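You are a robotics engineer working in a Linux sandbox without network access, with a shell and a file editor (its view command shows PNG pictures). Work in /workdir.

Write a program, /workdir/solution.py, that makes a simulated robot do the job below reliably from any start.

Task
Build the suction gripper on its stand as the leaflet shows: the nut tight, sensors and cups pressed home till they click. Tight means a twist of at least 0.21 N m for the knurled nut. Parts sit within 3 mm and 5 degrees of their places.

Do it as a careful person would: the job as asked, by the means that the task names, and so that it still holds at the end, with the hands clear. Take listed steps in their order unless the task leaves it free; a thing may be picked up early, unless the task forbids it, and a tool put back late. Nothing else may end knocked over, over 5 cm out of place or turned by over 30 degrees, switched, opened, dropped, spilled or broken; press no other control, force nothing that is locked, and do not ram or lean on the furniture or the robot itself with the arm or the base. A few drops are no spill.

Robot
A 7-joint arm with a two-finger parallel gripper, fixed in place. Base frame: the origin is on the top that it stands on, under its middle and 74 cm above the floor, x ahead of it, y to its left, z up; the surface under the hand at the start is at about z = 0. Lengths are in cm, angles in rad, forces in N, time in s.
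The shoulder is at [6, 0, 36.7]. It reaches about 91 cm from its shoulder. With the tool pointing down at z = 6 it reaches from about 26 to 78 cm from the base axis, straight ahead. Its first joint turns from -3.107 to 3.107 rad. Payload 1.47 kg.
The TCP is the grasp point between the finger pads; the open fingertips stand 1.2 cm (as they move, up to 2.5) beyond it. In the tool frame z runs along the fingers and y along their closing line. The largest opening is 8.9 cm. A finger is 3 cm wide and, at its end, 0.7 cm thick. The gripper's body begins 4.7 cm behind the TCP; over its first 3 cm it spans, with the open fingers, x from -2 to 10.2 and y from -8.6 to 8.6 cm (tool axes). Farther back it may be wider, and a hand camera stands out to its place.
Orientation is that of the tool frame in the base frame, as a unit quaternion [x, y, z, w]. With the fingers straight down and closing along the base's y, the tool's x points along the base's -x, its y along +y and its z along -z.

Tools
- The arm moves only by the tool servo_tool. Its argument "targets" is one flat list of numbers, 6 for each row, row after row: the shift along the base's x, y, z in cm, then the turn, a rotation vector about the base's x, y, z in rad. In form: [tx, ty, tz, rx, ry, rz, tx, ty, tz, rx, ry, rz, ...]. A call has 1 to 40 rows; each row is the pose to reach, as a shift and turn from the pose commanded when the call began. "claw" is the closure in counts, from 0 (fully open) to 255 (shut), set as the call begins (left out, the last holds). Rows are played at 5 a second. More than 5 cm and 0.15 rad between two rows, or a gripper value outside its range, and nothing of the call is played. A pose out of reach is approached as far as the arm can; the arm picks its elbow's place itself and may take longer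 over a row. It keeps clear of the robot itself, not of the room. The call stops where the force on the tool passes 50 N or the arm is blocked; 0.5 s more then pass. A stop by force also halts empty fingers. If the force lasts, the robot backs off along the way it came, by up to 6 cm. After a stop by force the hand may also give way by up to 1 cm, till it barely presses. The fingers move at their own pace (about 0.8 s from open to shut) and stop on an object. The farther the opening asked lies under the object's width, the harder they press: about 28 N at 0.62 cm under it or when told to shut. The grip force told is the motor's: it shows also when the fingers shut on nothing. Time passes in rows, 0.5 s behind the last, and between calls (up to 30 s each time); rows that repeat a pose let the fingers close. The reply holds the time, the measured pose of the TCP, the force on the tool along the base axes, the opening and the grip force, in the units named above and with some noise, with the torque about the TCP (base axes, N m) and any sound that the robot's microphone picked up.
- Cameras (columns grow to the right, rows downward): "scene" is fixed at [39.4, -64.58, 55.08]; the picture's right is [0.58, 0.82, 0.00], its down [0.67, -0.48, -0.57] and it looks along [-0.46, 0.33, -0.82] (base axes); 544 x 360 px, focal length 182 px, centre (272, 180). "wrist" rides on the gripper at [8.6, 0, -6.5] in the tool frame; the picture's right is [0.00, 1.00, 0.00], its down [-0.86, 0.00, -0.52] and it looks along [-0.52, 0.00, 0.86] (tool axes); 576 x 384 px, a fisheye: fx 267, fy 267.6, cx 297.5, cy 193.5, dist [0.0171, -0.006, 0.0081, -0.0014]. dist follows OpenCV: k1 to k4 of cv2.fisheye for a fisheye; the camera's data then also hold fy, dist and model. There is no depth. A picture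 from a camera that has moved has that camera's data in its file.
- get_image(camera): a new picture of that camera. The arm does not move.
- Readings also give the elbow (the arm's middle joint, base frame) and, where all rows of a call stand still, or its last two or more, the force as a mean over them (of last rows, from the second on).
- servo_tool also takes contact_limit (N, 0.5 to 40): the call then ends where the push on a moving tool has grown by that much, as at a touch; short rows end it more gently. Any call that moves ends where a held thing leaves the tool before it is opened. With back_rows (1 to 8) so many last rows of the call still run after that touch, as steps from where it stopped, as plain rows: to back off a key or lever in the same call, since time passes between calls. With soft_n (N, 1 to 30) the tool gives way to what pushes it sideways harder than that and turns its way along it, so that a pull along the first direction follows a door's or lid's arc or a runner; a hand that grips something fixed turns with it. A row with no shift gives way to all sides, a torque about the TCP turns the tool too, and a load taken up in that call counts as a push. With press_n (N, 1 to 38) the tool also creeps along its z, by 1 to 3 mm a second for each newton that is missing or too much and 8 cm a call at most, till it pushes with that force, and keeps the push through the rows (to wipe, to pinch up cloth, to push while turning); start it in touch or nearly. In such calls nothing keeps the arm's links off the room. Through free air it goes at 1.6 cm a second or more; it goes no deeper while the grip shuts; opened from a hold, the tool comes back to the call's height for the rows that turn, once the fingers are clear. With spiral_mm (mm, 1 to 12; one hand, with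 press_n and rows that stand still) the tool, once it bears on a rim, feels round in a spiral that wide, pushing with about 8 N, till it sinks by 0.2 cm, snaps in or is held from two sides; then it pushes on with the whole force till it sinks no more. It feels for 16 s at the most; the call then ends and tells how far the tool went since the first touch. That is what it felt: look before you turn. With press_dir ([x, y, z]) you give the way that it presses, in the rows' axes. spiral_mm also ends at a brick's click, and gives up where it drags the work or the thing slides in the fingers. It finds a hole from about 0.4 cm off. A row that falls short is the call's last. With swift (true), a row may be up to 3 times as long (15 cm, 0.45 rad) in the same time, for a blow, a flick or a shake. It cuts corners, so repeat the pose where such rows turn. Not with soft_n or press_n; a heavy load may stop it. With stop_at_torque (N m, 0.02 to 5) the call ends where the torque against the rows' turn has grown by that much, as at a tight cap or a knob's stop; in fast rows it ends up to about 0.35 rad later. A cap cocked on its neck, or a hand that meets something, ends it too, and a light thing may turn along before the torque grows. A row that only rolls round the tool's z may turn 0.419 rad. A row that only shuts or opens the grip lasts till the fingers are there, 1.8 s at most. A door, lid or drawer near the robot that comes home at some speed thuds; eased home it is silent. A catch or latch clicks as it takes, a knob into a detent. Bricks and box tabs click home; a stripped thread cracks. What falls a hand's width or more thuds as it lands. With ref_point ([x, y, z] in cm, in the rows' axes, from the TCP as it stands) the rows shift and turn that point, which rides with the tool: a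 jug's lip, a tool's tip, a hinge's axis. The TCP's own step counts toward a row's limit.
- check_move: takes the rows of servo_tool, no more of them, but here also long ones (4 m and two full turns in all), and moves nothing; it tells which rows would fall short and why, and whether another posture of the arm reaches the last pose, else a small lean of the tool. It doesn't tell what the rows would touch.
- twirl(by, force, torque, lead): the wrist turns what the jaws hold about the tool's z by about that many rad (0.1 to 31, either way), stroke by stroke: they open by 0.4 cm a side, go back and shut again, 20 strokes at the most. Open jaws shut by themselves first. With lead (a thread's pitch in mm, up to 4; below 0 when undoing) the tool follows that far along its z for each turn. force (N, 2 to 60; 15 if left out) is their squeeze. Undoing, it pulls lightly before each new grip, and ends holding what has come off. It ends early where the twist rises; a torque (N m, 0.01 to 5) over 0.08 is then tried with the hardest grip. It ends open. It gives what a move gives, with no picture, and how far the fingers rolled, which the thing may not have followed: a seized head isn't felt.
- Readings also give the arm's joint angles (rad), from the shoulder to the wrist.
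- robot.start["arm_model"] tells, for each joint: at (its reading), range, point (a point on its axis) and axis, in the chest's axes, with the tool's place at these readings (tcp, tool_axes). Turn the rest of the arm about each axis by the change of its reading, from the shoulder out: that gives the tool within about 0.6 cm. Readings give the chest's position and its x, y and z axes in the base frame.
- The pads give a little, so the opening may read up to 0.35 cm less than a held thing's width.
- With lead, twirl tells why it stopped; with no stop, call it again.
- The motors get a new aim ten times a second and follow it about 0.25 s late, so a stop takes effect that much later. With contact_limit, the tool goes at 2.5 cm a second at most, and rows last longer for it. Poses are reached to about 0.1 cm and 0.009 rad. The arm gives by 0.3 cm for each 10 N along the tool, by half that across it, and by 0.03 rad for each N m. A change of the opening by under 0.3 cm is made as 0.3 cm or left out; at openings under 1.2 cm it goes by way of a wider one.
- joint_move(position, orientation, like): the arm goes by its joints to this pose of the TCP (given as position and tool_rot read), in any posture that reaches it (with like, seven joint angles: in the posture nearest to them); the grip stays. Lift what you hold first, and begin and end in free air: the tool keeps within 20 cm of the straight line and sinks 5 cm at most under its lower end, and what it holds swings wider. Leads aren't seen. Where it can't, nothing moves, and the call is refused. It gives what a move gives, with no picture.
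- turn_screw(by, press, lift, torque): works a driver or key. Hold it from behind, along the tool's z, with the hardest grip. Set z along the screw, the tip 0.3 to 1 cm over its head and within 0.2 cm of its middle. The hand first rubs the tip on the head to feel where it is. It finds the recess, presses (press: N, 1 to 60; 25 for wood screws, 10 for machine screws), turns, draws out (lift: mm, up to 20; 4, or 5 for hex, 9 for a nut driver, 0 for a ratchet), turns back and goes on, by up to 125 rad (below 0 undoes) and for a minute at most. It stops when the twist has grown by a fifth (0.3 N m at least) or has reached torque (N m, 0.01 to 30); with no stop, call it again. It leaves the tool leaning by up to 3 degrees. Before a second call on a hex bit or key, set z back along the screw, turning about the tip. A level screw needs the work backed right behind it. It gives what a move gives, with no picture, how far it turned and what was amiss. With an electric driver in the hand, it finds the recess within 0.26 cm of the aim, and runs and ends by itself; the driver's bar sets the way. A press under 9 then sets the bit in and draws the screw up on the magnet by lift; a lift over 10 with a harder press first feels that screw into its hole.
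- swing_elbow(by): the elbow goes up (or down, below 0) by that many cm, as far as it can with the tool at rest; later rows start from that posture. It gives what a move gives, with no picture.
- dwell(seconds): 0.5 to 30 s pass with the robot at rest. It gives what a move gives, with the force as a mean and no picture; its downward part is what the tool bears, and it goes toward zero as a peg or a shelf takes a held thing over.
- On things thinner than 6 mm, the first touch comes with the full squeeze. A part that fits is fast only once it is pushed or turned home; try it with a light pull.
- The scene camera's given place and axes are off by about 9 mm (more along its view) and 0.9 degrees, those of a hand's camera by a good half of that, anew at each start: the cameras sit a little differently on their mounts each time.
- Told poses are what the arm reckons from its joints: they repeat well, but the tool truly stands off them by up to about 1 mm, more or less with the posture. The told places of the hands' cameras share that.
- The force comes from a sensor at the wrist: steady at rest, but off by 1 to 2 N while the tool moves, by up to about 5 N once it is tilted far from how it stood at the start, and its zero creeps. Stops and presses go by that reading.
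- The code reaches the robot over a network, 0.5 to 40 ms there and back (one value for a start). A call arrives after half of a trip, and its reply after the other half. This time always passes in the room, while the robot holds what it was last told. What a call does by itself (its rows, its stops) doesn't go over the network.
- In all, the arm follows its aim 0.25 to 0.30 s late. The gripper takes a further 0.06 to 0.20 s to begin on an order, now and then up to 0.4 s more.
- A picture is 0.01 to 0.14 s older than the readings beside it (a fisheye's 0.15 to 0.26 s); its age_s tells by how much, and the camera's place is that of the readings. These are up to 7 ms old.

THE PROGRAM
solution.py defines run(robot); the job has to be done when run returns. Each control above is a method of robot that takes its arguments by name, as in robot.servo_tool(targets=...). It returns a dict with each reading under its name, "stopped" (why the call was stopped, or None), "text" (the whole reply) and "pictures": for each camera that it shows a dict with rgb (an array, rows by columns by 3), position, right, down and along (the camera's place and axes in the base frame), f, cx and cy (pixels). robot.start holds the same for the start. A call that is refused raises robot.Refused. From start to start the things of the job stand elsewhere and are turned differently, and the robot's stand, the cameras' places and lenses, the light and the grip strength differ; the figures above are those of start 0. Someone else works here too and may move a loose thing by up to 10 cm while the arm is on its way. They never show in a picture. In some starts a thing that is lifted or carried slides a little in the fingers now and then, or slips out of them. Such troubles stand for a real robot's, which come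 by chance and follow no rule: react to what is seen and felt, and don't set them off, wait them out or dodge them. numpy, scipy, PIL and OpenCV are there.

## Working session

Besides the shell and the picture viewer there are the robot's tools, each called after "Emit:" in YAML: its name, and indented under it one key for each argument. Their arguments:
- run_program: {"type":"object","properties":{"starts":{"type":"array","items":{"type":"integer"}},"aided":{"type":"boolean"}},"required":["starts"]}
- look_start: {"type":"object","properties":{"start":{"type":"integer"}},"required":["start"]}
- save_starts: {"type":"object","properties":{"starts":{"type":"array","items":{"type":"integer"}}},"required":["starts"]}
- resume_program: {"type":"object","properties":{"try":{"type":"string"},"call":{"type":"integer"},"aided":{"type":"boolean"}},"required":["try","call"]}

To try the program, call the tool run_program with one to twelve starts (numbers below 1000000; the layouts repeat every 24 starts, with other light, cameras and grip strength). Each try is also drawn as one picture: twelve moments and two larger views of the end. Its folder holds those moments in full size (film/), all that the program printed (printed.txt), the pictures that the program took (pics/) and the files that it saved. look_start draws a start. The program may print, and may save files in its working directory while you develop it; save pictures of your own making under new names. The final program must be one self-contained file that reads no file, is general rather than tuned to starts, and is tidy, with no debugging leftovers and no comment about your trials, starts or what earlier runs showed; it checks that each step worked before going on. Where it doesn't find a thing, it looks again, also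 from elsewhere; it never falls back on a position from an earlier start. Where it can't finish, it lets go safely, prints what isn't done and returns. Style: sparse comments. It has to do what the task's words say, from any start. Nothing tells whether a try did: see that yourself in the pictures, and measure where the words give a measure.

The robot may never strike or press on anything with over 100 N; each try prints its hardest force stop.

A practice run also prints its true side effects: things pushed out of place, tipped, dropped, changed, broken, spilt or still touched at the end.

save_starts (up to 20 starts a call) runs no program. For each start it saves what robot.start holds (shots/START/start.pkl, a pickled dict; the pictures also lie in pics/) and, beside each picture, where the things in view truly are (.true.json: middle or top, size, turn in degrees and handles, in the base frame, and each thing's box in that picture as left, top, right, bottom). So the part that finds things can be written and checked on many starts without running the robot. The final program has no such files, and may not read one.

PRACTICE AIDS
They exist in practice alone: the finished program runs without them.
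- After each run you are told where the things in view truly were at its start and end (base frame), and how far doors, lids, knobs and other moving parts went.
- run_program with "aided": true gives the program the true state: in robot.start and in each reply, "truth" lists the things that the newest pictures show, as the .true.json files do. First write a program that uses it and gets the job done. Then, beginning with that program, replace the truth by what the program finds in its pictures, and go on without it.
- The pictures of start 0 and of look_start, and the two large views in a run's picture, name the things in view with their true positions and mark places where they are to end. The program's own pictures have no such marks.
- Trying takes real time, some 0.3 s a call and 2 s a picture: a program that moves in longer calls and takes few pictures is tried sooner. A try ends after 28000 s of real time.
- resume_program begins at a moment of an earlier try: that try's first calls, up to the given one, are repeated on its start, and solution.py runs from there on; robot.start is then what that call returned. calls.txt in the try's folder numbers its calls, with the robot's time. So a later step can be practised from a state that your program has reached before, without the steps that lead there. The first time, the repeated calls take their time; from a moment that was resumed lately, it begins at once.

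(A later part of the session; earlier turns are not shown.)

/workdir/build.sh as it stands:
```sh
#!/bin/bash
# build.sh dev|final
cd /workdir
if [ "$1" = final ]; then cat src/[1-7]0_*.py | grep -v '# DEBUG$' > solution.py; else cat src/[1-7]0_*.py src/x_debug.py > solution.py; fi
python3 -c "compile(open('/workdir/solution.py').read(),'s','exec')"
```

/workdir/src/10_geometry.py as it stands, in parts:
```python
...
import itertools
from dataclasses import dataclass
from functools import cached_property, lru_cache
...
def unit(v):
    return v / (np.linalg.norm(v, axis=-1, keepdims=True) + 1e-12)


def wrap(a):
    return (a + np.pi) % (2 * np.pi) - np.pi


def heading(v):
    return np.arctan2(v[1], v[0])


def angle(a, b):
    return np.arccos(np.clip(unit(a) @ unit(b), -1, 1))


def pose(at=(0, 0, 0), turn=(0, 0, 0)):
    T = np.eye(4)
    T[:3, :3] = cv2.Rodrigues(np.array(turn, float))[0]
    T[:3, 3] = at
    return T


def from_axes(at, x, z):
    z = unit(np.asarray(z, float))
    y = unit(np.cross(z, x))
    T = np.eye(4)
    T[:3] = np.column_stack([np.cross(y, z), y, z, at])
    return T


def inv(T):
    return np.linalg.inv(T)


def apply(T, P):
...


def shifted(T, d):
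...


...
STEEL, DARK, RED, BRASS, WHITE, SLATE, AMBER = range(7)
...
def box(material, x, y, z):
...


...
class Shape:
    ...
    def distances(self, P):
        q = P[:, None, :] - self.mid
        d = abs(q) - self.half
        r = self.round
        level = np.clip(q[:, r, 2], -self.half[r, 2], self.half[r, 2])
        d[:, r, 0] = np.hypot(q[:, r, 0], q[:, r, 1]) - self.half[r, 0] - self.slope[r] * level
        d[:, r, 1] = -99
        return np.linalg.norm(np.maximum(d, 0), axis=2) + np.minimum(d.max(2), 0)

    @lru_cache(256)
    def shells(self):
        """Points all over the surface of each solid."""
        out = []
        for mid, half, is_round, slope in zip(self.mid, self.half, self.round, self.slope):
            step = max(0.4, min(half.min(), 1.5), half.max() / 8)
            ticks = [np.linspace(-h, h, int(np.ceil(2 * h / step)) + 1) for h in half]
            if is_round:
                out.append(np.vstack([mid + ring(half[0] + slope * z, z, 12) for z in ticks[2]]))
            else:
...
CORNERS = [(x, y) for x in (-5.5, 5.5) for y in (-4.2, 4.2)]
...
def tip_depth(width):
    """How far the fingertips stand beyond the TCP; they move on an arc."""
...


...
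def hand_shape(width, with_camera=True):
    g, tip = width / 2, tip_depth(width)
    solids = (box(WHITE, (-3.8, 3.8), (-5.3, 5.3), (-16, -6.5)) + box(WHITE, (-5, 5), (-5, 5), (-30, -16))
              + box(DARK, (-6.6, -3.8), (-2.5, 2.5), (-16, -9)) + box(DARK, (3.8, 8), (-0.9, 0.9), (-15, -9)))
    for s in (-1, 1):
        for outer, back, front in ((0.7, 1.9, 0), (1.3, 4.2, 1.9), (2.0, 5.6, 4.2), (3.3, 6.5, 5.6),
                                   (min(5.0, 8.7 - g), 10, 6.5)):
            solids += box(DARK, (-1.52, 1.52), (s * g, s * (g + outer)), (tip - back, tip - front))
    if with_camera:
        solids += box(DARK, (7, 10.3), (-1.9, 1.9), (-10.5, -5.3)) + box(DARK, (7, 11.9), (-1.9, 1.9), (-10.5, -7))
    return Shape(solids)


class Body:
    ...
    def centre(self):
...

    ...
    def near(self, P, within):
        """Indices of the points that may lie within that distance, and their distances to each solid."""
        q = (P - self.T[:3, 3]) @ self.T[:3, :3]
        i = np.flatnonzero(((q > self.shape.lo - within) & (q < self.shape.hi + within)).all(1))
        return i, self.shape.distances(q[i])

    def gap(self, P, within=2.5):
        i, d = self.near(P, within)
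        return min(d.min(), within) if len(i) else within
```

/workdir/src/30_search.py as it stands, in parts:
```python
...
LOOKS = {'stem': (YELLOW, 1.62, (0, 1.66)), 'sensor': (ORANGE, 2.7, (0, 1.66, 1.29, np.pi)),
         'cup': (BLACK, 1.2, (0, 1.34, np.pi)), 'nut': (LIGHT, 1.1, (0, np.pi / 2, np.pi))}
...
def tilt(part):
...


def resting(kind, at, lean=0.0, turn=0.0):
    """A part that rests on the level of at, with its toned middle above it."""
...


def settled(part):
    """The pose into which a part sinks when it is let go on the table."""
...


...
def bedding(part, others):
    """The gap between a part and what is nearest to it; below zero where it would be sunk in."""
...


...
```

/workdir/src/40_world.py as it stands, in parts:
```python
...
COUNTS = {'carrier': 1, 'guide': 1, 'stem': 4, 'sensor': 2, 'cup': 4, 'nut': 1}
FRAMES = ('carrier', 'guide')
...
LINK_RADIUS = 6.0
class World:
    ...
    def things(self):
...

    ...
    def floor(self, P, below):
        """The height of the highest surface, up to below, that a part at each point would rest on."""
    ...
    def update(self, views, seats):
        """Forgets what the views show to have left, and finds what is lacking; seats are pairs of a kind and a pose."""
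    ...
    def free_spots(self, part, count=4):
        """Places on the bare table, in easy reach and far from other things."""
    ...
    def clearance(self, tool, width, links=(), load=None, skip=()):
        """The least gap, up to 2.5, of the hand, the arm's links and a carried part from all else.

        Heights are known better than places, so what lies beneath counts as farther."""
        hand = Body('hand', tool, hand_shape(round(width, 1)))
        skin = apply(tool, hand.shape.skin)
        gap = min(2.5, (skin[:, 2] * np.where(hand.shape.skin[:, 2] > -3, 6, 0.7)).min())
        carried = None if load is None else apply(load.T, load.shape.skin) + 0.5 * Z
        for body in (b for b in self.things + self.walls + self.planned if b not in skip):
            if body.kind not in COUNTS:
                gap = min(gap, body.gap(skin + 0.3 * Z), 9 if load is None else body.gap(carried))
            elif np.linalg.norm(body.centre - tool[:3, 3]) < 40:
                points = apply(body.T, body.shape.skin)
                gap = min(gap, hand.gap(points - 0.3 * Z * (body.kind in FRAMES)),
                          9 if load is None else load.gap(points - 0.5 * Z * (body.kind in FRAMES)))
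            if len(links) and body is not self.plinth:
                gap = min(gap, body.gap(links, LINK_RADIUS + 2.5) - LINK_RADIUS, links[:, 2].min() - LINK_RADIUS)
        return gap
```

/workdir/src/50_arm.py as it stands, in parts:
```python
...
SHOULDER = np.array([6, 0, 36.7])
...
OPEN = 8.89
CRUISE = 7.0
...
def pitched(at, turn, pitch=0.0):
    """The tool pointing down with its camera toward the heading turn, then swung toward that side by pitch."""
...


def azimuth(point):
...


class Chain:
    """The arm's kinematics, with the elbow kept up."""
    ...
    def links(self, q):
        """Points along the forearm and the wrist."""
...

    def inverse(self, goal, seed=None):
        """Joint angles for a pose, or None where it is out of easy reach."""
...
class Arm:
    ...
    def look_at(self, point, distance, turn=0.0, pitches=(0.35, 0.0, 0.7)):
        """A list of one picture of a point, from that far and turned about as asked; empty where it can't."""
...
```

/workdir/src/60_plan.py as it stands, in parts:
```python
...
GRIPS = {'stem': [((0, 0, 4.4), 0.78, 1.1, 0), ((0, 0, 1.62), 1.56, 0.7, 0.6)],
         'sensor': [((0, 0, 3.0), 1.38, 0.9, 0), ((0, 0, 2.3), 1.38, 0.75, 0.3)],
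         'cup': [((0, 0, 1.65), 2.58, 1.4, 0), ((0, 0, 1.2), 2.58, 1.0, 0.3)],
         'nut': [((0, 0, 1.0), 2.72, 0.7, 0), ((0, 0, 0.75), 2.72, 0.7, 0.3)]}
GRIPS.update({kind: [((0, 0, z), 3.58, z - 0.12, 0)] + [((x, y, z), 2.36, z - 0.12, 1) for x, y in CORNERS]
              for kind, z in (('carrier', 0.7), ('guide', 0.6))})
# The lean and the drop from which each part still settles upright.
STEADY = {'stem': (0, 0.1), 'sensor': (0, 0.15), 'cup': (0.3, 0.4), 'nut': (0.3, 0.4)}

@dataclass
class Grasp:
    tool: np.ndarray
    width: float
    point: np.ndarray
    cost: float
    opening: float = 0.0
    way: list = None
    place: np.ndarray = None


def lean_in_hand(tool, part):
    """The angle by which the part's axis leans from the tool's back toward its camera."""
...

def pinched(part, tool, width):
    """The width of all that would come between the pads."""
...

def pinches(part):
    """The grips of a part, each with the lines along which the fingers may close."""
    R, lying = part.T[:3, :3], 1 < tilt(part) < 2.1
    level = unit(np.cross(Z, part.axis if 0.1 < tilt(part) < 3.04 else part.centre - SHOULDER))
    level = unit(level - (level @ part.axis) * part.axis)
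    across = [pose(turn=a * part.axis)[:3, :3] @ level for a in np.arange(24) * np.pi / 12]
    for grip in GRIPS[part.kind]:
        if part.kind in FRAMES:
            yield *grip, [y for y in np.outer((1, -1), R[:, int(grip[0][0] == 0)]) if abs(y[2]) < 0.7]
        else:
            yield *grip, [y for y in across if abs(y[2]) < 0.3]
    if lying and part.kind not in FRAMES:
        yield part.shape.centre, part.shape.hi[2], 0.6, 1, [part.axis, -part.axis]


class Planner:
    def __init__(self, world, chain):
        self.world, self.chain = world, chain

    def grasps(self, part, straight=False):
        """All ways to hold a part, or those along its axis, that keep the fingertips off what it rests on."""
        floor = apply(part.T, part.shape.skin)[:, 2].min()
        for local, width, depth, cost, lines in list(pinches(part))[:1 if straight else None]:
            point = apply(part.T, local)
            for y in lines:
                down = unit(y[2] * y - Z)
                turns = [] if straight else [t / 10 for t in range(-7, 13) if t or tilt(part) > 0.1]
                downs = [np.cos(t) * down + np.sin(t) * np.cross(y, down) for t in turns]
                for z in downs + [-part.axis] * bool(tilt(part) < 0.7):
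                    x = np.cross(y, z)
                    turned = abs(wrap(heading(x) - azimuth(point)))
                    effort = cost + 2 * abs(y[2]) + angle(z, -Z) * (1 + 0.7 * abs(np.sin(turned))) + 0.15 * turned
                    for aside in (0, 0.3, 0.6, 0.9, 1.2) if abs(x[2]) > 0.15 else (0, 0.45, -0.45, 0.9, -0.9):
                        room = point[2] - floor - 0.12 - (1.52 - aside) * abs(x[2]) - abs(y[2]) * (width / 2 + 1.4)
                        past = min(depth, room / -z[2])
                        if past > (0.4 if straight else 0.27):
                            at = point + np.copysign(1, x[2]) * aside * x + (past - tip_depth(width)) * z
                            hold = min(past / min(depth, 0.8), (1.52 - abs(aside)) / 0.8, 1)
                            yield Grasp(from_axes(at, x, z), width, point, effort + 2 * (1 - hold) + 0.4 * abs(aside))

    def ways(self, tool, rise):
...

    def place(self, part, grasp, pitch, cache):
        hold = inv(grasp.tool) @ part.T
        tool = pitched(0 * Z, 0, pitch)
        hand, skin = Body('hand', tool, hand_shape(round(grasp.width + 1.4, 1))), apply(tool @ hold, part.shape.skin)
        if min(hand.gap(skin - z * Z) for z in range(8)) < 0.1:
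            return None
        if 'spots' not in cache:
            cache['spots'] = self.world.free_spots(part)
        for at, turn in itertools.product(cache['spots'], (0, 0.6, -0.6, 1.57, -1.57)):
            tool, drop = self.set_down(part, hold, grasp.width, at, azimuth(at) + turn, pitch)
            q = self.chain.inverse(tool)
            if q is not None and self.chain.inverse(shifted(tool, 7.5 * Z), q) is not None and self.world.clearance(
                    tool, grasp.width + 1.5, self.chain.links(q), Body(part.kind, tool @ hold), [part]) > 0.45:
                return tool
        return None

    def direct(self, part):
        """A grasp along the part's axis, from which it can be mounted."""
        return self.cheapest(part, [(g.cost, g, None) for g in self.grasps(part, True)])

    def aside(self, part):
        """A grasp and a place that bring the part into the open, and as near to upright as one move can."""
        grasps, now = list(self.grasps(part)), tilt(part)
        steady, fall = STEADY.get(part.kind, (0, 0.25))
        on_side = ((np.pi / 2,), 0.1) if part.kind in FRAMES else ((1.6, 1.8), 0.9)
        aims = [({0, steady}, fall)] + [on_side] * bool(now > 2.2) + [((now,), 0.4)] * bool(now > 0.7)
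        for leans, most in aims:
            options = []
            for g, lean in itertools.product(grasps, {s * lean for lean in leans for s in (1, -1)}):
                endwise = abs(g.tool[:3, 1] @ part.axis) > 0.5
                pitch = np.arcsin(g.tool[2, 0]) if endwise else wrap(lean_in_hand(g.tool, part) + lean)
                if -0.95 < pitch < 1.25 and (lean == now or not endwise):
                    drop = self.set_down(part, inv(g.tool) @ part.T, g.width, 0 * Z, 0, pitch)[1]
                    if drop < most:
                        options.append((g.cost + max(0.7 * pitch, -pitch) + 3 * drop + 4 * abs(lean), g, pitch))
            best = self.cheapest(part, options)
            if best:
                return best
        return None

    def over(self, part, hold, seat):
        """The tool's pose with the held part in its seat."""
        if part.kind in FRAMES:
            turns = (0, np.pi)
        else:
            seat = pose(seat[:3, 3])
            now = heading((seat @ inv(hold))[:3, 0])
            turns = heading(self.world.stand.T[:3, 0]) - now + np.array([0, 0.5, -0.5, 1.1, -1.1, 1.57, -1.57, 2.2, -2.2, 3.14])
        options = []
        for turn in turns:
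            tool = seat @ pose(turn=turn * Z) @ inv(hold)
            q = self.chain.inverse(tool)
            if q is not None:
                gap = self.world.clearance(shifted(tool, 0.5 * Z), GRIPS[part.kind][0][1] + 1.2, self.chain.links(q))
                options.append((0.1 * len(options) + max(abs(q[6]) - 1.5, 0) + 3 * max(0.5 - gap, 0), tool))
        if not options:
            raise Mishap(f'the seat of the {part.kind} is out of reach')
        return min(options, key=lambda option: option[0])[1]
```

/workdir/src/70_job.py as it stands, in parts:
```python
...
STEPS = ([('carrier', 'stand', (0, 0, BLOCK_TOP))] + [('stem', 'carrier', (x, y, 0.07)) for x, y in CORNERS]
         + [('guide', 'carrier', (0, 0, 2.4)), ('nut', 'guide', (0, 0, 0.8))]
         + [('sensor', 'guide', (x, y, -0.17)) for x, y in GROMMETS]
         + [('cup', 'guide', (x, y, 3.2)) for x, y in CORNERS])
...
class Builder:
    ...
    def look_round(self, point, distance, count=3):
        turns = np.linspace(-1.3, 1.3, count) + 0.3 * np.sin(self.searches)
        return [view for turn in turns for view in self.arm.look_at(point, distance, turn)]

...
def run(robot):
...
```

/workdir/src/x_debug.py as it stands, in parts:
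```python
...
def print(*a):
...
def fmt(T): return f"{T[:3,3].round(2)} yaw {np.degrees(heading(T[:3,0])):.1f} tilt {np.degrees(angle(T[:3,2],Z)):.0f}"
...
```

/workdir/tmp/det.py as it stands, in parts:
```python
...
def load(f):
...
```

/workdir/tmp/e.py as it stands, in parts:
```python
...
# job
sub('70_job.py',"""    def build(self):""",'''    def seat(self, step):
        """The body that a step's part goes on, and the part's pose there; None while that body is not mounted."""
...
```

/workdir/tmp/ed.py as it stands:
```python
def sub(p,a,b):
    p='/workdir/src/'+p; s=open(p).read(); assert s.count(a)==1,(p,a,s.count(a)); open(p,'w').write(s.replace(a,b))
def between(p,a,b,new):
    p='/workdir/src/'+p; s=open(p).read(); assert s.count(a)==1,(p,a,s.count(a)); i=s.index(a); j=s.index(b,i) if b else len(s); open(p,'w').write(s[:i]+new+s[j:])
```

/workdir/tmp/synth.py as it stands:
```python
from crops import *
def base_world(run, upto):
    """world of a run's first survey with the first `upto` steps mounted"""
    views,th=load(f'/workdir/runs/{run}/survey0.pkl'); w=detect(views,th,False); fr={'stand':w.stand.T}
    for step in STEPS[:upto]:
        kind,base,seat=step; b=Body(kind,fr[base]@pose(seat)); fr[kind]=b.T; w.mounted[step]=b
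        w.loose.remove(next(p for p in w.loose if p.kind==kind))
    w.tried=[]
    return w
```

View /workdir/tmp/o.png

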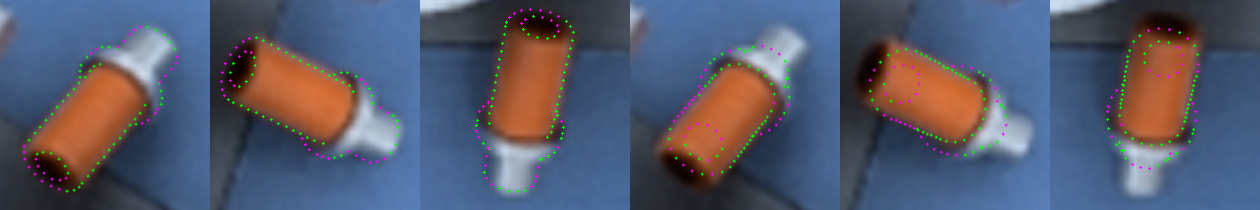

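```bash
cd /workdir/tmp; export OMP_NUM_THREADS=1 OPENBLAS_NUM_THREADS=1; python3 - <<'E'
from ed import *
sub('70_job.py',"self.arm.look_at(point, distance, turn)]","self.arm.look_at(point, distance, turn, (0, 0.7, 0.35))]")
E
cat > p1.py <<'E'
from synth import *
w=base_world('018_start4',5);start=pickle.load(open('../runs/018_start4/survey0.pkl','rb'))[2];pl=Planner(w,Chain(start))
w.loose=[b for b in w.loose if b.kind!='guide' and np.linalg.norm(b.centre-w.stand.centre)>9];keep=list(w.loose)
def chain(p):
    out=[]
    for k in range(5):
        w.loose=keep+[p];t=time.time();g=pl.direct(p)
        if g: out.append(f'direct {g.cost:.1f}');break
        g=pl.aside(p)
        if not g: out.append(f'NONE {time.time()-t:.0f}s');break
        p=Body(p.kind,g.place@inv(g.tool)@p.T);lean=np.degrees(tilt(p));p.T=settled(p)
        out.append(f'[c{g.cost:.1f} w{g.width:.1f} p{np.arcsin(g.tool[2,0]):.1f}>{np.arcsin(g.place[2,0]):.1f} lean {lean:.0f} {time.time()-t:.0f}s]')
    return ' '.join(out)
if __name__=='__main__':
  S=w.stand.T
  for name,T in (('on stems',S@pose((.9,-1.3,12.65),.05*Z)),('threaded',S@pose((0,0,10.5))),('tilted on stems',S@pose((2,0,11.5),(0,.3,0))),
     ('on legs',pose((40.7,29.2,0),-.2*Z)@pose(5.48*Z,np.pi/2*X)),('on end',pose((55,5,0),.5*Z)@pose(6.68*Z,np.pi/2*Y)),
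     ('upside',pose((42.4,32.4,1.03),np.pi*X)),('upside2',pose((50,-5,0),.7*Z)@pose(1.03*Z,np.pi*X)),('leaning on stand',S@pose((0,-8,4.3),(-.9,0,0))),('leaning upside',S@pose((0,-8.5,4.6),(np.pi-.9,0,0)))):
    print('guide',name,chain(Body('guide',T)),flush=True)
  w.mounted={}
  for name,T in (('on stud',S@pose((.5,0,10.75))),('upside',pose((50,-5,0),.7*Z)@pose(2.0*Z,(np.pi-.25)*X)),('tilted on stand',S@pose((0,-4,5),(.8,0,0)))):
    print('carrier',name,chain(Body('carrier',T)),flush=True)
E
cat > p2.py <<'E'
from p1 import *
import p1
fr={'stand':w.stand.T}
for step in STEPS[:9]:
    kind,base,seat=step; b=Body(kind,fr[base]@pose(seat)); fr[kind]=b.T; w.mounted[step]=b
keep.clear();rng=np.random.default_rng(1);n=0
while n<24:
    kind=('sensor','cup','stem','nut')[n%4];at=apply(w.stand.T,(rng.uniform(-9,9),rng.uniform(-8,8),0))*(1,1,0);w.loose=[]
    p=resting(kind,at+w.floor(at,2)*Z,rng.choice(LOOKS[kind][2]),rng.uniform(0,6.28))
    if bedding(p,w.things)<-.05: continue
    n+=1;print(kind,apply(inv(w.stand.T),p.centre).round(1),round(np.degrees(tilt(p))),round(np.degrees(heading(p.axis))),chain(p),flush=True)
E
(timeout 560 python3 p1.py > o1.txt 2>&1 & timeout 560 python3 p2.py > o2.txt 2>&1; wait); cat o1.txt o2.txt
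```

```text
mount [-0.18 -0.09 -1.36] 0 times 3.2 1.3 10.2 leaf 0.92 holder 0.66
   leaflet [-0.  16.4 -2.8] 0.0
guide on stems direct 0.1
guide threaded direct 0.1
guide tilted on stems direct 1.3
guide on legs [c7.4 w2.4 p0.0>0.0 lean 90 0s] [c7.3 w2.4 p-0.0>0.0 lean 90 0s] [c7.3 w2.4 p0.0>0.0 lean 90 0s] [c7.3 w2.4 p0.0>0.0 lean 90 0s] [c7.3 w2.4 p-0.0>0.0 lean 90 0s]
guide on end NONE 8s
guide upside NONE 1s
guide upside2 [c13.4 w3.6 p0.0>0.0 lean 180 0s] [c13.3 w3.6 p0.0>-0.0 lean 180 0s] [c13.3 w3.6 p0.0>0.0 lean 180 0s] [c13.3 w3.6 p0.0>-0.0 lean 180 0s] [c13.3 w3.6 p0.0>0.0 lean 180 0s]
guide leaning on stand NONE 21s
guide leaning upside [c8.5 w2.4 p0.0>0.7 lean 90 5s] [c7.3 w2.4 p-0.0>0.0 lean 90 0s] [c7.3 w2.4 p-0.0>0.0 lean 90 0s] [c7.3 w2.4 p-0.0>0.0 lean 90 0s] [c7.3 w2.4 p0.0>0.0 lean 90 0s]
carrier on stud direct 0.1
carrier upside [c8.4 w2.4 p-0.1>1.2 lean 90 0s] [c7.3 w2.4 p0.0>0.0 lean 90 0s] [c7.3 w2.4 p-0.0>0.0 lean 90 0s] [c7.3 w2.4 p-0.0>0.0 lean 90 0s] [c7.3 w2.4 p0.0>0.0 lean 90 0s]
carrier tilted on stand [c3.2 w2.4 p0.8>0.0 lean 0 2s] direct 0.2
mount [-0.18 -0.09 -1.36] 0 times 3.2 1.3 10.1 leaf 0.92 holder 0.66
   leaflet [-0.  16.4 -2.8] 0.0
sensor [0.2 7.2 2. ] 0 0 [c1.5 w1.4 p0.3>0.3 lean 0 21s] direct 0.0
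cup [-5.3 -3.8  2.1] 0 0 [c5.4 w2.6 p1.1>1.1 lean 0 191s] direct 0.0
stem [3.8 2.2 1.7] 95 100 NONE 3s
nut [-6.4  7.3  1.3] 90 42 NONE 19s
sensor [2.8 4.9 2.1] 74 -139 NONE 18s
cup [ 7.5 -7.4  1.1] 180 165 [c11.3 w2.6 p-0.4>0.9 lean 103 28s] [c1.8 w2.6 p-0.3>1.0 lean 0 0s] direct 0.0
stem [1.1 5.3 1.7] 95 53 NONE 3s
nut [5.8 2.9 1.8] 180 69 NONE 70s
sensor [6.4 5.8 2. ] 180 170 NONE 170s
cup [-4.1 -7.9  1.1] 180 -128 [c10.7 w2.6 p-0.4>0.9 lean 103 13s] [c1.7 w2.6 p-0.3>1.0 lean 0 0s] direct 0.0
stem [ 0.9 -8.9  0.7] 95 -118 [c4.8 w0.8 p-0.6>1.1 lean 0 1s] direct 0.0
```

```bash
cd /workdir/tmp; export OMP_NUM_THREADS=1 OPENBLAS_NUM_THREADS=1; cat > prof.py <<'E'
from p1 import *
import cProfile,pstats
fr={'stand':w.stand.T}
for step in STEPS[:9]:
    kind,base,seat=step; b=Body(kind,fr[base]@pose(seat)); fr[kind]=b.T; w.mounted[step]=b
keep.clear()
p=resting('sensor',apply(w.stand.T,(0.2,7.2,0))*(1,1,0))
cProfile.run('print(chain(p))','/tmp/prof');pstats.Stats('/tmp/prof').sort_stats('cumtime').print_stats(14)
E
python3 prof.py | cut -c1-150 | tail -22
```

```text
         7544215 function calls (7544147 primitive calls) in 28.944 seconds

   Ordered by: cumulative time
   List reduced from 188 to 14 due to restriction <14>

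   ncalls  tottime  percall  cumtime  percall filename:lineno(function)
        1    0.000    0.000   28.944   28.944 {built-in method builtins.exec}
        1    0.000    0.000   28.943   28.943 <string>:1(<module>)
        1    0.002    0.002   28.943   28.943 /workdir/tmp/p1.py:4(chain)
        3    0.018    0.006   27.283    9.094 /workdir/src/60_plan.py:114(cheapest)
     3005    0.097    0.000   27.124    0.009 /workdir/src/60_plan.py:87(free_way)
        1    0.043    0.043   26.803   26.803 /workdir/src/60_plan.py:161(aside)
   131078    0.134    0.000   24.841    0.000 /workdir/src/10_geometry.py:251(gap)
   131078    3.311    0.000   24.536    0.000 /workdir/src/10_geometry.py:245(near)
     3211    0.784    0.000   19.125    0.006 /workdir/src/40_world.py:197(clearance)
   131078    6.955    0.000   18.741    0.000 /workdir/src/10_geometry.py:105(distances)
   461534   11.565    0.000   11.565    0.000 {method 'reduce' of 'numpy.ufunc' objects}
   133014    0.079    0.000    7.098    0.000 {method 'max' of 'numpy.ndarray' objects}
```

```bash
cd /workdir/tmp; export OMP_NUM_THREADS=1 OPENBLAS_NUM_THREADS=1; cat > e.py <<'E'
from ed import *
between('10_geometry.py',"        q = P[:, None, :] - self.mid\n","    @lru_cache(256)\n    def shells",'''        (x, y, z), (w, d, h) = P.T[..., None] - self.mid.T[:, None], self.half.T
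        a, b, c = abs(x) - w, abs(y) - d, abs(z) - h
        if self.round.any():
            a = np.where(self.round, np.sqrt(x * x + y * y) - w - self.slope * np.clip(z, -h, h), a)
            b = np.where(self.round, -99, b)
        outside = np.sqrt(np.maximum(a, 0) ** 2 + np.maximum(b, 0) ** 2 + np.maximum(c, 0) ** 2)
        return outside + np.minimum(np.maximum(np.maximum(a, b), c), 0)

''')
between('10_geometry.py',"        q = (P - self.T[:3, 3]) @ self.T[:3, :3]\n",None,'''        q = (P - self.T[:3, 3]) @ self.T[:3, :3]
        x, y, z = (abs(q - self.shape.centre) < self.shape.hi - self.shape.centre + within).T
        i = np.flatnonzero(x & y & z)
        return i, self.shape.distances(q[i]) if len(i) else np.zeros((0, 1))

    def gap(self, P, within=2.5):
        return self.near(P, max(within, 0))[1].min(initial=within)
''')
between('40_world.py',"        for body in (b for b in self.things + self.walls + self.planned if b not in skip):",None,'''        for body in (b for b in self.things[::-1] + self.walls + self.planned if b not in skip):
            if gap < 0:
                break
            if body.kind not in COUNTS:
                gap = body.gap(skin + 0.3 * Z, gap if load is None else body.gap(carried, gap))
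            elif np.linalg.norm(body.centre - tool[:3, 3]) < 40:
                points, lower = apply(body.T, body.shape.skin), Z * (body.kind in FRAMES)
                gap = hand.gap(points - 0.3 * lower, gap if load is None else load.gap(points - 0.5 * lower, gap))
            if len(links) and body is not self.plinth:
                gap = min(body.gap(links, LINK_RADIUS + gap), links[:, 2].min()) - LINK_RADIUS
        return gap
''')
between('60_plan.py',"GRIPS.update(","# The lean and the drop",'''for frame_kind, top, under in (('carrier', 0.7, 0.3), ('guide', 0.6, 0.2)):
    GRIPS[frame_kind] = [((x, y, z), 2.36 if x else 3.58, top - 0.12, bool(x))
                         for x, y in [(0, 0)] + CORNERS for z in (top, under)]
''')
sub('60_plan.py',"""    cost: float
    opening""","""    cost: float
    neat: bool = True
    opening""")
between('60_plan.py',"def pinches(part):","    def place(self",'''def pinches(part):
    """The grips of a part, each with the lines along which the fingers may close, and whether it keeps its pose."""
    level = unit(np.cross(Z, part.axis if 0.1 < tilt(part) < 3.04 else part.centre - SHOULDER))
    turns = np.arange(24) * np.pi / 12
    across = Rotation.from_rotvec(np.outer(turns, part.axis)).apply(unit(level - (level @ part.axis) * part.axis))
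    for point, *grip in GRIPS[part.kind]:
        if part.kind in FRAMES:
            yield point, *grip, [y for y in np.outer((1, -1), part.T[:3, int(point[0] == 0)]) if abs(y[2]) < 0.7], True
        else:
            yield point, *grip, [y for y in across if abs(y[2]) < 0.3], True
    if part.kind not in FRAMES and np.sin(tilt(part)) > 0.3:
        yield part.shape.centre, SLIMMEST[part.kind], 0.9, 1, Rotation.from_rotvec(np.outer(turns, Z)).apply(level), False


class Planner:
    def __init__(self, world, chain):
        self.world, self.chain = world, chain

    def grasps(self, part, straight=False):
        """All ways to hold a part, or those along its axis, that keep the fingertips off what it rests on."""
        floor = apply(part.T, part.shape.skin)[:, 2].min()
        for local, width, depth, cost, lines, neat in list(pinches(part))[:1 if straight else None]:
            point = apply(part.T, local)
            for y in lines:
                down = unit(y[2] * y - Z)
                turns = [] if straight else [t / 10 for t in range(-7, 13) if t or tilt(part) > 0.1]
                downs = [np.cos(t) * down + np.sin(t) * np.cross(y, down) for t in turns]
                for z in downs + [-part.axis] * bool(tilt(part) < 0.7 and neat):
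                    x = np.cross(y, z)
                    turned = abs(wrap(heading(x) - azimuth(point)))
                    effort = (cost + 2 * abs(y[2]) + angle(z, -Z) * (1 + 0.7 * abs(np.sin(turned))) + 0.15 * turned
                              + 2 * abs(np.sin(2 * angle(y, part.axis))) * (not neat))
                    lower = (0, 0.3, 0.6, 0.9, 1.2) + (-0.6, -0.9, -1.2) * (part.kind in FRAMES)
                    for aside in lower if abs(x[2]) > 0.15 else (0, 0.45, -0.45, 0.9, -0.9):
                        room = point[2] - floor - 0.12 - (1.52 - aside) * abs(x[2]) - abs(y[2]) * (width / 2 + 1.4)
                        past = min(depth, room / -z[2])
                        if past > (0.4 if straight else 0.27):
                            at = point + np.copysign(1, x[2]) * aside * x + (past - tip_depth(width)) * z
                            hold = min(past / min(depth, 0.8), (1.52 - abs(aside)) / 0.8, 1)
                            yield Grasp(from_axes(at, x, z), width, point, effort + 2 * (1 - hold) + 0.4 * abs(aside), neat)

    def ways(self, tool, rise):
        """Ways from a pose up to free air: straight, or first out from under something."""
        yield 0, [tool, shifted(tool, rise * Z)]
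        if tool[2, 2] > -0.95:
            yield 0.3, [tool] + [shifted(tool, d) for d in (0.4 * Z, -6 * tool[:3, 2], rise * Z - 6 * tool[:3, 2])]
        out = azimuth(tool[:, 3]) + np.pi * (np.linalg.norm((tool[:3, 3] - SHOULDER)[:2]) > 45)
        for length, lift, turn in itertools.product((4, 9), (2.8, 0.8), (0, 0.8, -0.8, 1.6, -1.6, 3.1)):
            side = length * np.array([np.cos(out + turn), np.sin(out + turn), 0])
            yield 0.5, [tool] + [shifted(tool, d) for d in (lift * Z, lift * Z + side, rise * Z + side)]

    def free_way(self, part, tool, opening, width, threaded):
        """A way along which the open hand and the hand with the part both pass, with its cost; or None."""
        world, hold, skin = self.world, inv(tool) @ part.T, apply(part.T, part.shape.skin)

        def open_gap(T):
            grazes = Body('hand', T, hand_shape(round(opening, 1))).gap(skin, 0.15) < 0.15
            return 0 if grazes else world.clearance(T, opening, skip=[part])

        @lru_cache(None)
        def passing(*at):
            T = shifted(tool, np.array(at) - tool[:3, 3])
            gap = open_gap(T)
            return gap and min(gap, world.clearance(T, width, (), Body(part.kind, T @ hold), [part, *threaded]) + 0.2)

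        gap = open_gap(tool)
        q = self.chain.inverse(tool) if gap >= 0.25 else None
        if q is None or world.clearance(tool, width, self.chain.links(q), skip=[part]) < 0.2:
            return None
        for cost, way in self.ways(tool, max(CRUISE + 0.3 - min(skin[:, 2].min(), tool[2, 3] - 2.5), 5)):
            least = gap
            for a, b in zip(way, way[1:]):
                for at in np.linspace(a[:3, 3], b[:3, 3], int(np.linalg.norm((b - a)[:3, 3])) + 2)[1:]:
                    least = min(least, passing(*at)) if least >= 0.25 else 0
            if least >= 0.25 and all(self.chain.inverse(T, q) is not None for T in way[1:]):
                return cost + 2 * max(0.85 - least, 0) + 0.5 * max(abs(q[6]) - 1.8, 0) + 0.4 * abs(q[4]), way
            if threaded:
                break
        return None

    def cheapest(self, part, options):
        """The best of some costed grasps, each with the pitch at which to set the part down (None to keep it)."""
        best, places, feasible, skin = None, {}, 0, apply(part.T, part.shape.skin)
        threaded = [b for b in self.world.things if b is not part and b.kind != 'holder'
                    and min(b.gap(skin), part.gap(apply(b.T, b.shape.skin))) < -0.25]
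        for cost, grasp, pitch in sorted(options, key=lambda option: option[0]):
            if best and (cost > best.cost - 0.05 or feasible > 40):
                break
            width = pinched(part, grasp.tool, grasp.width)
            cost += 1.5 * (width > grasp.width + 0.1)
            for more, slack in ((0, 1.5), (0.5, 0.8)):
                found = width + slack < OPEN and self.free_way(part, grasp.tool, width + slack, grasp.width, threaded)
                if found and (not best or cost + more + found[0] < best.cost):
                    place = None if pitch is None else self.place(part, grasp, pitch, places)
                    if pitch is None or place is not None:
                        best = replace(grasp, cost=cost + more + found[0], opening=width + slack, way=found[1], place=place)
                if found:
                    feasible += 1
                    break
        return best

    def set_down(self, part, hold, width, at, turn, pitch):
        """The tool's pose that brings a held part's middle over a point of the table, and the part's drop from it."""
        tool = pitched(0 * Z, turn, pitch)
        low = apply(tool @ hold, part.shape.skin)[:, 2].min()
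        skin = hand_shape(round(width, 1)).skin
        drop = max(0, low - (apply(tool, skin)[:, 2] - np.where(skin[:, 2] > -3, 0.12, 0.8)).min())
        return shifted(tool, at - (*apply(tool @ hold, part.shape.centre)[:2], low - drop)), drop

''')
sub('60_plan.py',"\n\n@dataclass","\nSLIMMEST = {'stem': 0.78, 'sensor': 1.38, 'cup': 1.7, 'nut': 1.52}\n\n\n@dataclass")
sub('60_plan.py',"""                endwise = abs(g.tool[:3, 1] @ part.axis) > 0.5
                pitch = np.arcsin(g.tool[2, 0]) if endwise else wrap(lean_in_hand(g.tool, part) + lean)
                if -0.95 < pitch < 1.25 and (lean == now or not endwise):
""","""                pitch = wrap(lean_in_hand(g.tool, part) + lean) if g.neat else np.arcsin(g.tool[2, 0])
                if -0.95 < pitch < 1.25 and (g.neat or lean == now):
""")
sub('60_plan.py',"[((now,), 0.4)] * bool(now > 0.7)","[((now,), 0.4)] * bool(now > 0.3)")
sub('10_geometry.py',"import dataclass","import dataclass, replace")
E
python3 e.py; (timeout 560 python3 p1.py > o1.txt 2>&1 & timeout 560 python3 p2.py > o2.txt 2>&1; wait); cut -c1-200 o1.txt o2.txt
```

```text
mount [-0.18 -0.09 -1.36] 0 times 2.3 0.8 7.3 leaf 0.92 holder 0.66
   leaflet [-0.  16.4 -2.8] 0.0
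guide on stems direct 0.1
guide threaded direct 0.1
guide tilted on stems direct 1.3
guide on legs [c4.9 w2.4 p1.2>-0.4 lean 0 0s] direct 0.2
guide on end [c3.6 w3.6 p-0.5>1.1 lean 0 1s] direct 0.0
guide upside [c15.5 w2.4 p0.0>0.0 lean 180 2s] [c9.8 w2.4 p0.7>-0.9 lean 90 1s] [c4.8 w2.4 p-0.5>1.1 lean 0 0s] direct 0.2
guide upside2 [c9.5 w2.4 p-0.4>1.2 lean 90 1s] [c7.3 w2.4 p-0.0>0.0 lean 90 0s] [c7.3 w2.4 p-0.0>0.0 lean 90 0s] [c7.3 w2.4 p0.0>0.0 lean 90 0s] [c7.3 w2.4 p-0.0>0.0 lean 90 1s]
guide leaning on stand NONE 25s
guide leaning upside [c8.5 w2.4 p0.0>0.7 lean 90 3s] [c7.3 w2.4 p-0.0>0.0 lean 90 1s] [c7.3 w2.4 p-0.0>0.0 lean 90 1s] [c7.3 w2.4 p-0.0>0.0 lean 90 1s] [c7.3 w2.4 p0.0>0.0 lean 90 1s]
carrier on stud direct 0.1
carrier upside [c8.4 w2.4 p-0.1>1.2 lean 90 0s] [c3.8 w2.4 p-0.5>1.1 lean 0 0s] direct 0.2
carrier tilted on stand [c3.2 w2.4 p0.8>0.0 lean 0 2s] direct 0.2
mount [-0.18 -0.09 -1.36] 0 times 2.3 0.8 7.3 leaf 0.92 holder 0.66
   leaflet [-0.  16.4 -2.8] 0.0
sensor [0.2 7.2 2. ] 0 0 [c1.5 w1.4 p0.3>0.3 lean 0 3s] direct 0.0
cup [-5.3 -3.8  2.1] 0 0 [c3.6 w2.6 p1.0>1.0 lean 0 11s] direct 0.0
stem [3.8 2.2 1.7] 95 100 NONE 1s
nut [-6.4  7.3  1.3] 90 42 [c10.7 w1.5 p0.4>0.4 lean 90 4s] [c6.5 w2.7 p-0.0>0.0 lean 90 1s] [c3.7 w2.7 p-0.6>0.7 lean 17 0s] direct 0.0
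sensor [2.8 4.9 2.1] 74 -139 NONE 3s
cup [ 7.5 -7.4  1.1] 180 165 [c10.7 w2.6 p-0.4>0.9 lean 103 2s] [c1.7 w2.6 p-0.3>1.0 lean 0 0s] direct 0.0
stem [1.1 5.3 1.7] 95 53 NONE 1s
nut [5.8 2.9 1.8] 180 69 NONE 4s
sensor [6.4 5.8 2. ] 180 170 [c13.5 w1.4 p-0.4>0.9 lean 103 4s] [c2.8 w1.4 p-0.6>1.1 lean 0 0s] direct 0.0
cup [-4.1 -7.9  1.1] 180 -128 [c10.7 w2.6 p-0.4>0.9 lean 103 3s] [c1.7 w2.6 p-0.3>1.0 lean 0 0s] direct 0.0
stem [ 0.9 -8.9  0.7] 95 -118 [c4.8 w0.8 p-0.6>1.1 lean 0 0s] direct 0.0
nut [7.7 5.5 1.3] 90 -122 [c9.0 w2.7 p-0.4>-0.4 lean 90 2s] [c3.2 w2.7 p1.1>-0.2 lean 17 0s] direct 0.0
sensor [-4.6  4.3  3. ] 180 76 NONE 13s
cup [ 6.  -7.   1.1] 180 59 [c10.9 w2.6 p-0.4>0.9 lean 103 3s] [c1.7 w2.6 p-0.3>1.0 lean 0 0s] direct 0.0
stem [-5.9 -0.2  1.7] 95 94 NONE 2s
nut [-1.4 -6.3  0.8] 0 0 [c3.5 w2.7 p-0.4>-0.4 lean 0 10s] direct 0.0
sensor [-4.6 -3.9  3. ] 0 0 NONE 6s
cup [-4.4  4.2  2.1] 0 0 [c5.7 w2.6 p1.1>1.1 lean 0 15s] direct 0.0
stem [-7.  -4.7  3.2] 0 0 NONE 13s
nut [7.5 3.  0.8] 180 -180 NONE 5s
sensor [-8.1 -0.7  1.6] 74 48 [c12.3 w1.4 p0.8>0.8 lean 74 9s] [c1.2 w1.4 p-0.1>1.2 lean 0 1s] direct 0.0
cup [4.8 0.4 2.1] 180 -13 NONE 7s
stem [-2.  -2.2  1.7] 95 -21 NONE 1s
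nut [-5.4  7.8  0.8] 180 129 [c12.4 w2.7 p1.1>-0.2 lean 103 2s] [c3.2 w2.7 p1.1>-0.2 lean 17 0s] direct 0.0
```

```bash
cd /workdir/tmp; export OMP_NUM_THREADS=1 OPENBLAS_NUM_THREADS=1; cat > a.py <<'E'
from p1 import *
from collections import Counter
p=Body('guide',pose((50,-5,0),.7*Z)@pose(1.03*Z,np.pi*X));w.loose=keep+[p];g=pl.aside(p)
p=Body(p.kind,g.place@inv(g.tool)@p.T);p.T=settled(p);w.loose=keep+[p];print(p.centre,p.axis,pl.world.free_spots(p))
for g in pl.grasps(p):
    pitch=wrap(lean_in_hand(g.tool,p))
    if -.95<pitch<1.25:
        drop=pl.set_down(p,inv(g.tool)@p.T,g.width,0*Z,0,pitch)[1]
        if drop<.25:
            f=pl.free_way(p,g.tool,g.width+1.5,g.width,[])
            print(fmt(g.tool),round(pitch,2),round(drop,2),bool(f),pl.chain.inverse(g.tool) is not None,pl.place(p,g,pitch,{}) is not None)
E
python3 a.py | head -30
```

```text
mount [-0.18 -0.09 -1.36] 0 times 2.5 1.0 8.4 leaf 0.92 holder 0.66
   leaflet [-0.  16.4 -2.8] 0.0
[ 61.14967494 -12.40524293   5.48      ] [ 0.97562276 -0.21945437 -0.        ] [array([ 61.14967494, -12.40524293,  -0.        ]), array([57.14276832,  3.59302883, -0.        ]), array([ 47.14967624, -12.41128655,  -0.        ]), array([34.14320215,  2.58310011, -0.        ])]
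[ 62.29 -18.3    9.99] yaw 167.3 tilt 128 -0.67 0.13 False False True
[ 62.31 -18.3    9.76] yaw 167.3 tilt 123 -0.57 0.1 False False True
[ 62.17 -18.27   9.79] yaw 167.3 tilt 117 -0.47 0.23 False False True
[ 62.31 -18.3    9.52] yaw 167.3 tilt 117 -0.47 0.09 False False True
[ 62.17 -18.27   9.57] yaw 167.3 tilt 111 -0.37 0.19 False False True
[ 62.28 -18.3    9.29] yaw 167.3 tilt 111 -0.37 0.08 False False True
[ 62.19 -18.28  10.45] yaw -12.7 tilt 140 0.87 0.07 False False True
[ 62.1  -18.26  10.66] yaw -12.7 tilt 146 0.97 0.05 False False True
[ 61.99 -18.23  10.87] yaw -12.7 tilt 151 1.07 0.03 False False True
[64.71 -7.57  9.99] yaw 167.3 tilt 128 -0.67 0.13 False False True
[64.72 -7.57  9.76] yaw 167.3 tilt 123 -0.57 0.1 False False True
[64.59 -7.54  9.79] yaw 167.3 tilt 117 -0.47 0.23 False False True
[64.72 -7.57  9.52] yaw 167.3 tilt 117 -0.47 0.09 False False True
[64.59 -7.54  9.57] yaw 167.3 tilt 111 -0.37 0.19 False False True
[64.69 -7.57  9.29] yaw 167.3 tilt 111 -0.37 0.08 False False True
[64.6  -7.54 10.45] yaw -12.7 tilt 140 0.87 0.07 False False True
[64.51 -7.52 10.66] yaw -12.7 tilt 146 0.97 0.05 False False True
[64.41 -7.5  10.87] yaw -12.7 tilt 151 1.07 0.03 False False True
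```

```bash
cd /workdir/tmp; export OMP_NUM_THREADS=1 OPENBLAS_NUM_THREADS=1; python3 - <<'E'
from ed import *
sub('60_plan.py',"""        for at, turn in itertools.product(cache['spots'], (0, 0.6, -0.6, 1.57, -1.57)):
""","""        axis = (tool @ hold)[:3, 2]
        turns = sorted((0, 0.6, -0.6, 1.57, -1.57), key=lambda turn: 0.3 * abs(turn) + apply(pose(turn=turn * Z), axis)[0])
        for at, turn in itertools.product(cache['spots'], turns):
""")
E
cat > a.py <<'E'
from p1 import *
from collections import Counter
print(chain(Body('guide',pose((50,-5,0),.7*Z)@pose(1.03*Z,np.pi*X))))
fr={'stand':w.stand.T}
for step in STEPS[:9]:
    kind,base,seat=step; b=Body(kind,fr[base]@pose(seat)); fr[kind]=b.T; w.mounted[step]=b
keep.clear()
for kind,c,lean,h in (('stem',(1.1,5.3,1.7),95,53),('sensor',(2.8,4.9,2.1),74,-139),('stem',(1.1,-5.3,1.7),95,-53),('sensor',(2.8,-4.9,2.1),74,139),('nut',(7.5,3,.8),180,0),('nut',(-7.5,3,.8),180,0)):
    p=resting(kind,0*Z,np.radians(lean),np.radians(h));p.T[:3,3]+=apply(w.stand.T,c)-p.centre;w.loose=[p];C=Counter();skin=apply(p.T,p.shape.skin)
    for g in pl.grasps(p):
        op=pinched(p,g.tool,g.width)+.8
        if op>8.8: C['wide']+=1
        elif Body('hand',g.tool,hand_shape(round(op,1))).gap(skin)<.15: C['graze']+=1
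        elif w.clearance(g.tool,op,skip=[p])<.25: C['blocked']+=1
        elif pl.chain.inverse(g.tool) is None: C['ik']+=1
        elif w.clearance(g.tool,g.width,pl.chain.links(pl.chain.inverse(g.tool)),skip=[p])<.2: C['links']+=1
        elif not pl.free_way(p,g.tool,op,g.width,[]): C['way']+=1
        else: C['ok']+=1
    print(kind,c,C,chain(p))
E
python3 a.py | head -30
```

```text
mount [-0.18 -0.09 -1.36] 0 times 2.4 0.9 7.9 leaf 0.92 holder 0.66
   leaflet [-0.  16.4 -2.8] 0.0
[c9.5 w2.4 p-0.4>1.2 lean 90 1s] [c4.8 w2.4 p-0.5>1.1 lean 0 0s] direct 0.2
stem (1.1, 5.3, 1.7) Counter({'blocked': 1298}) NONE 1s
sensor (2.8, 4.9, 2.1) Counter({'blocked': 2790}) NONE 3s
stem (1.1, -5.3, 1.7) Counter({'blocked': 1290, 'ik': 7, 'links': 1}) NONE 2s
sensor (2.8, -4.9, 2.1) Counter({'blocked': 2783, 'ik': 6, 'links': 1}) NONE 3s
nut (7.5, 3, 0.8) Counter({'blocked': 1847, 'ik': 1}) NONE 4s
nut (-7.5, 3, 0.8) Counter({'blocked': 1847, 'ok': 1}) [c13.9 w2.7 p-0.7>0.6 lean 103 1s] [c6.5 w2.7 p-0.0>0.0 lean 90 1s] [c6.5 w2.7 p0.0>0.0 lean 90 1s] [c6.5 w2.7 p0.0>0.0 lean 90 1s] [c6.5 w2.7 p-0.0>0.0 lean 90 1s]
```

```bash
cd /workdir/tmp; export OMP_NUM_THREADS=1 OPENBLAS_NUM_THREADS=1; cat > e.py <<'E'
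from ed import *
sub('10_geometry.py',"""(box(WHITE, (-3.8, 3.8), (-5.3, 5.3), (-16, -6.5)) + box(WHITE, (-5, 5), (-5, 5), (-30, -16))
""","""(box(DARK, (-2, 3.8), (-5.3, 5.3), (-7.7, -6.5)) + box(WHITE, (-3.8, 3.8), (-5.3, 5.3), (-16, -7.7))
              + box(WHITE, (-5, 5), (-5, 5), (-30, -16))
""")
sub('60_plan.py',"""        yield part.shape.centre, SLIMMEST[part.kind], 0.9, 1, Rotation.from_rotvec(np.outer(turns, Z)).apply(level), False
""","""        lines, spare = Rotation.from_rotvec(np.outer(turns, Z)).apply(level), max(part.shape.centre[2] - 1.1, 0)
        for z in {0, spare, -spare}:
            yield part.shape.centre + z * Z, SLIMMEST[part.kind], 0.9, 1 + 0.3 * abs(z), lines, False
""")
between('60_plan.py',"    def place(self","    def over",'''    def place(self, part, grasp, pitch, cache):
        """Where in the open to set a part down, so that the hand gets away and can go on with it later."""
        hold, tool = inv(grasp.tool) @ part.T, pitched(0 * Z, 0, pitch)
        hand, skin = Body('hand', tool, hand_shape(round(grasp.width + 1.4, 1))), apply(tool @ hold, part.shape.skin)
        if min(hand.gap(skin - z * Z) for z in range(8)) < 0.1:
            return None
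        if 'spots' not in cache:
            cache['spots'] = self.world.free_spots(part)
        for at, turn in itertools.product(cache['spots'], (0, 0.6, -0.6, 1.57, -1.57)):
            tool = self.set_down(part, hold, grasp.width, at, azimuth(at) + turn, pitch)[0]
            q, laid = self.chain.inverse(tool), Body(part.kind, tool @ hold)
            if (q is None or self.chain.inverse(shifted(tool, 7.5 * Z), q) is None
                    or self.world.clearance(tool, grasp.width + 1.5, self.chain.links(q), laid, [part]) < 0.45):
                continue
            key = (*at, round(heading(laid.axis) / 0.3))
            if 1 < tilt(laid) < 2.1 and key not in cache:
                was, part.T = part.T, settled(laid)
                cache[key], part.T = self.aside(part, True), was
            if cache.get(key, True):
                return tool
        return None

    def direct(self, part):
        """A grasp along the part's axis, from which it can be mounted."""
        return self.cheapest(part, [(g.cost, g, None) for g in self.grasps(part, True)])

    def aside(self, part, upright_only=False):
        """A grasp and a place that bring the part into the open, and as near to upright as one move can."""
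        grasps, now = list(self.grasps(part)), tilt(part)
        steady, fall = STEADY.get(part.kind, (0, 0.25))
        on_side = ((np.pi / 2,), 0.1) if part.kind in FRAMES else ((1.6, 1.8), 0.9)
        aims = [({0, steady}, fall)] + [on_side] * bool(now > 2.2) + [((now,), 0.4)] * bool(now > 0.3)
        for leans, most in aims[:1 if upright_only else None]:
            options = []
            for g, lean in itertools.product(grasps, {s * lean for lean in leans for s in (1, -1)}):
                pitch = wrap(lean_in_hand(g.tool, part) + lean) if g.neat else np.arcsin(g.tool[2, 0])
                if -0.95 < pitch < 1.25 and (g.neat or lean == now):
                    drop = self.set_down(part, inv(g.tool) @ part.T, g.width, 0 * Z, 0, pitch)[1]
                    if drop < most:
                        options.append((g.cost + max(0.7 * pitch, -pitch) + 3 * drop + 4 * abs(lean), g, pitch))
            best = self.cheapest(part, options)
            if best:
                return best
        return None

''')
E
python3 e.py; (timeout 560 python3 p1.py > o1.txt 2>&1 & timeout 560 python3 a.py > o2.txt 2>&1; wait); cut -c1-200 o1.txt o2.txt; cd ..; ./build.sh dev
```

```text
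mount [-0.18 -0.09 -1.36] 0 times 2.2 0.8 6.8 leaf 0.92 holder 0.66
   leaflet [-0.  16.4 -2.8] 0.0
guide on stems direct 0.1
guide threaded direct 0.1
guide tilted on stems direct 1.3
guide on legs [c4.9 w2.4 p1.2>-0.4 lean 0 0s] direct 0.2
guide on end [c3.6 w3.6 p-0.5>1.1 lean 0 1s] direct 0.0
guide upside [c15.5 w2.4 p0.0>0.0 lean 180 2s] [c9.8 w2.4 p0.7>-0.9 lean 90 1s] [c4.8 w2.4 p-0.5>1.1 lean 0 0s] direct 0.2
guide upside2 [c9.5 w2.4 p-0.4>1.2 lean 90 1s] [c4.3 w2.4 p-0.5>1.1 lean 0 0s] direct 0.2
guide leaning on stand NONE 24s
guide leaning upside [c8.5 w2.4 p0.0>0.7 lean 90 3s] [c4.3 w2.4 p-0.5>1.1 lean 0 0s] direct 0.2
carrier on stud direct 0.1
carrier upside [c8.4 w2.4 p-0.1>1.2 lean 90 1s] [c3.8 w2.4 p-0.5>1.1 lean 0 0s] direct 0.2
carrier tilted on stand [c3.2 w2.4 p0.8>0.0 lean 0 2s] direct 0.2
mount [-0.18 -0.09 -1.36] 0 times 2.2 0.8 6.9 leaf 0.92 holder 0.66
   leaflet [-0.  16.4 -2.8] 0.0
[c9.5 w2.4 p-0.4>1.2 lean 90 1s] [c4.3 w2.4 p-0.5>1.1 lean 0 0s] direct 0.2
stem (1.1, 5.3, 1.7) Counter({'blocked': 2792, 'wide': 462, 'graze': 12}) NONE 3s
sensor (2.8, 4.9, 2.1) Counter({'blocked': 6574, 'graze': 8}) NONE 6s
stem (1.1, -5.3, 1.7) Counter({'blocked': 2783, 'wide': 462, 'graze': 12, 'ik': 7, 'links': 1, 'way': 1}) NONE 3s
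sensor (2.8, -4.9, 2.1) Counter({'blocked': 6546, 'ik': 22, 'graze': 8, 'links': 4, 'way': 2}) NONE 7s
nut (7.5, 3, 0.8) Counter({'blocked': 1847, 'ik': 1}) NONE 4s
nut (-7.5, 3, 0.8) Counter({'blocked': 1847, 'ok': 1}) [c13.9 w2.7 p-0.7>0.6 lean 103 2s] [c3.7 w2.7 p-0.6>0.7 lean 17 0s] direct 0.0
```

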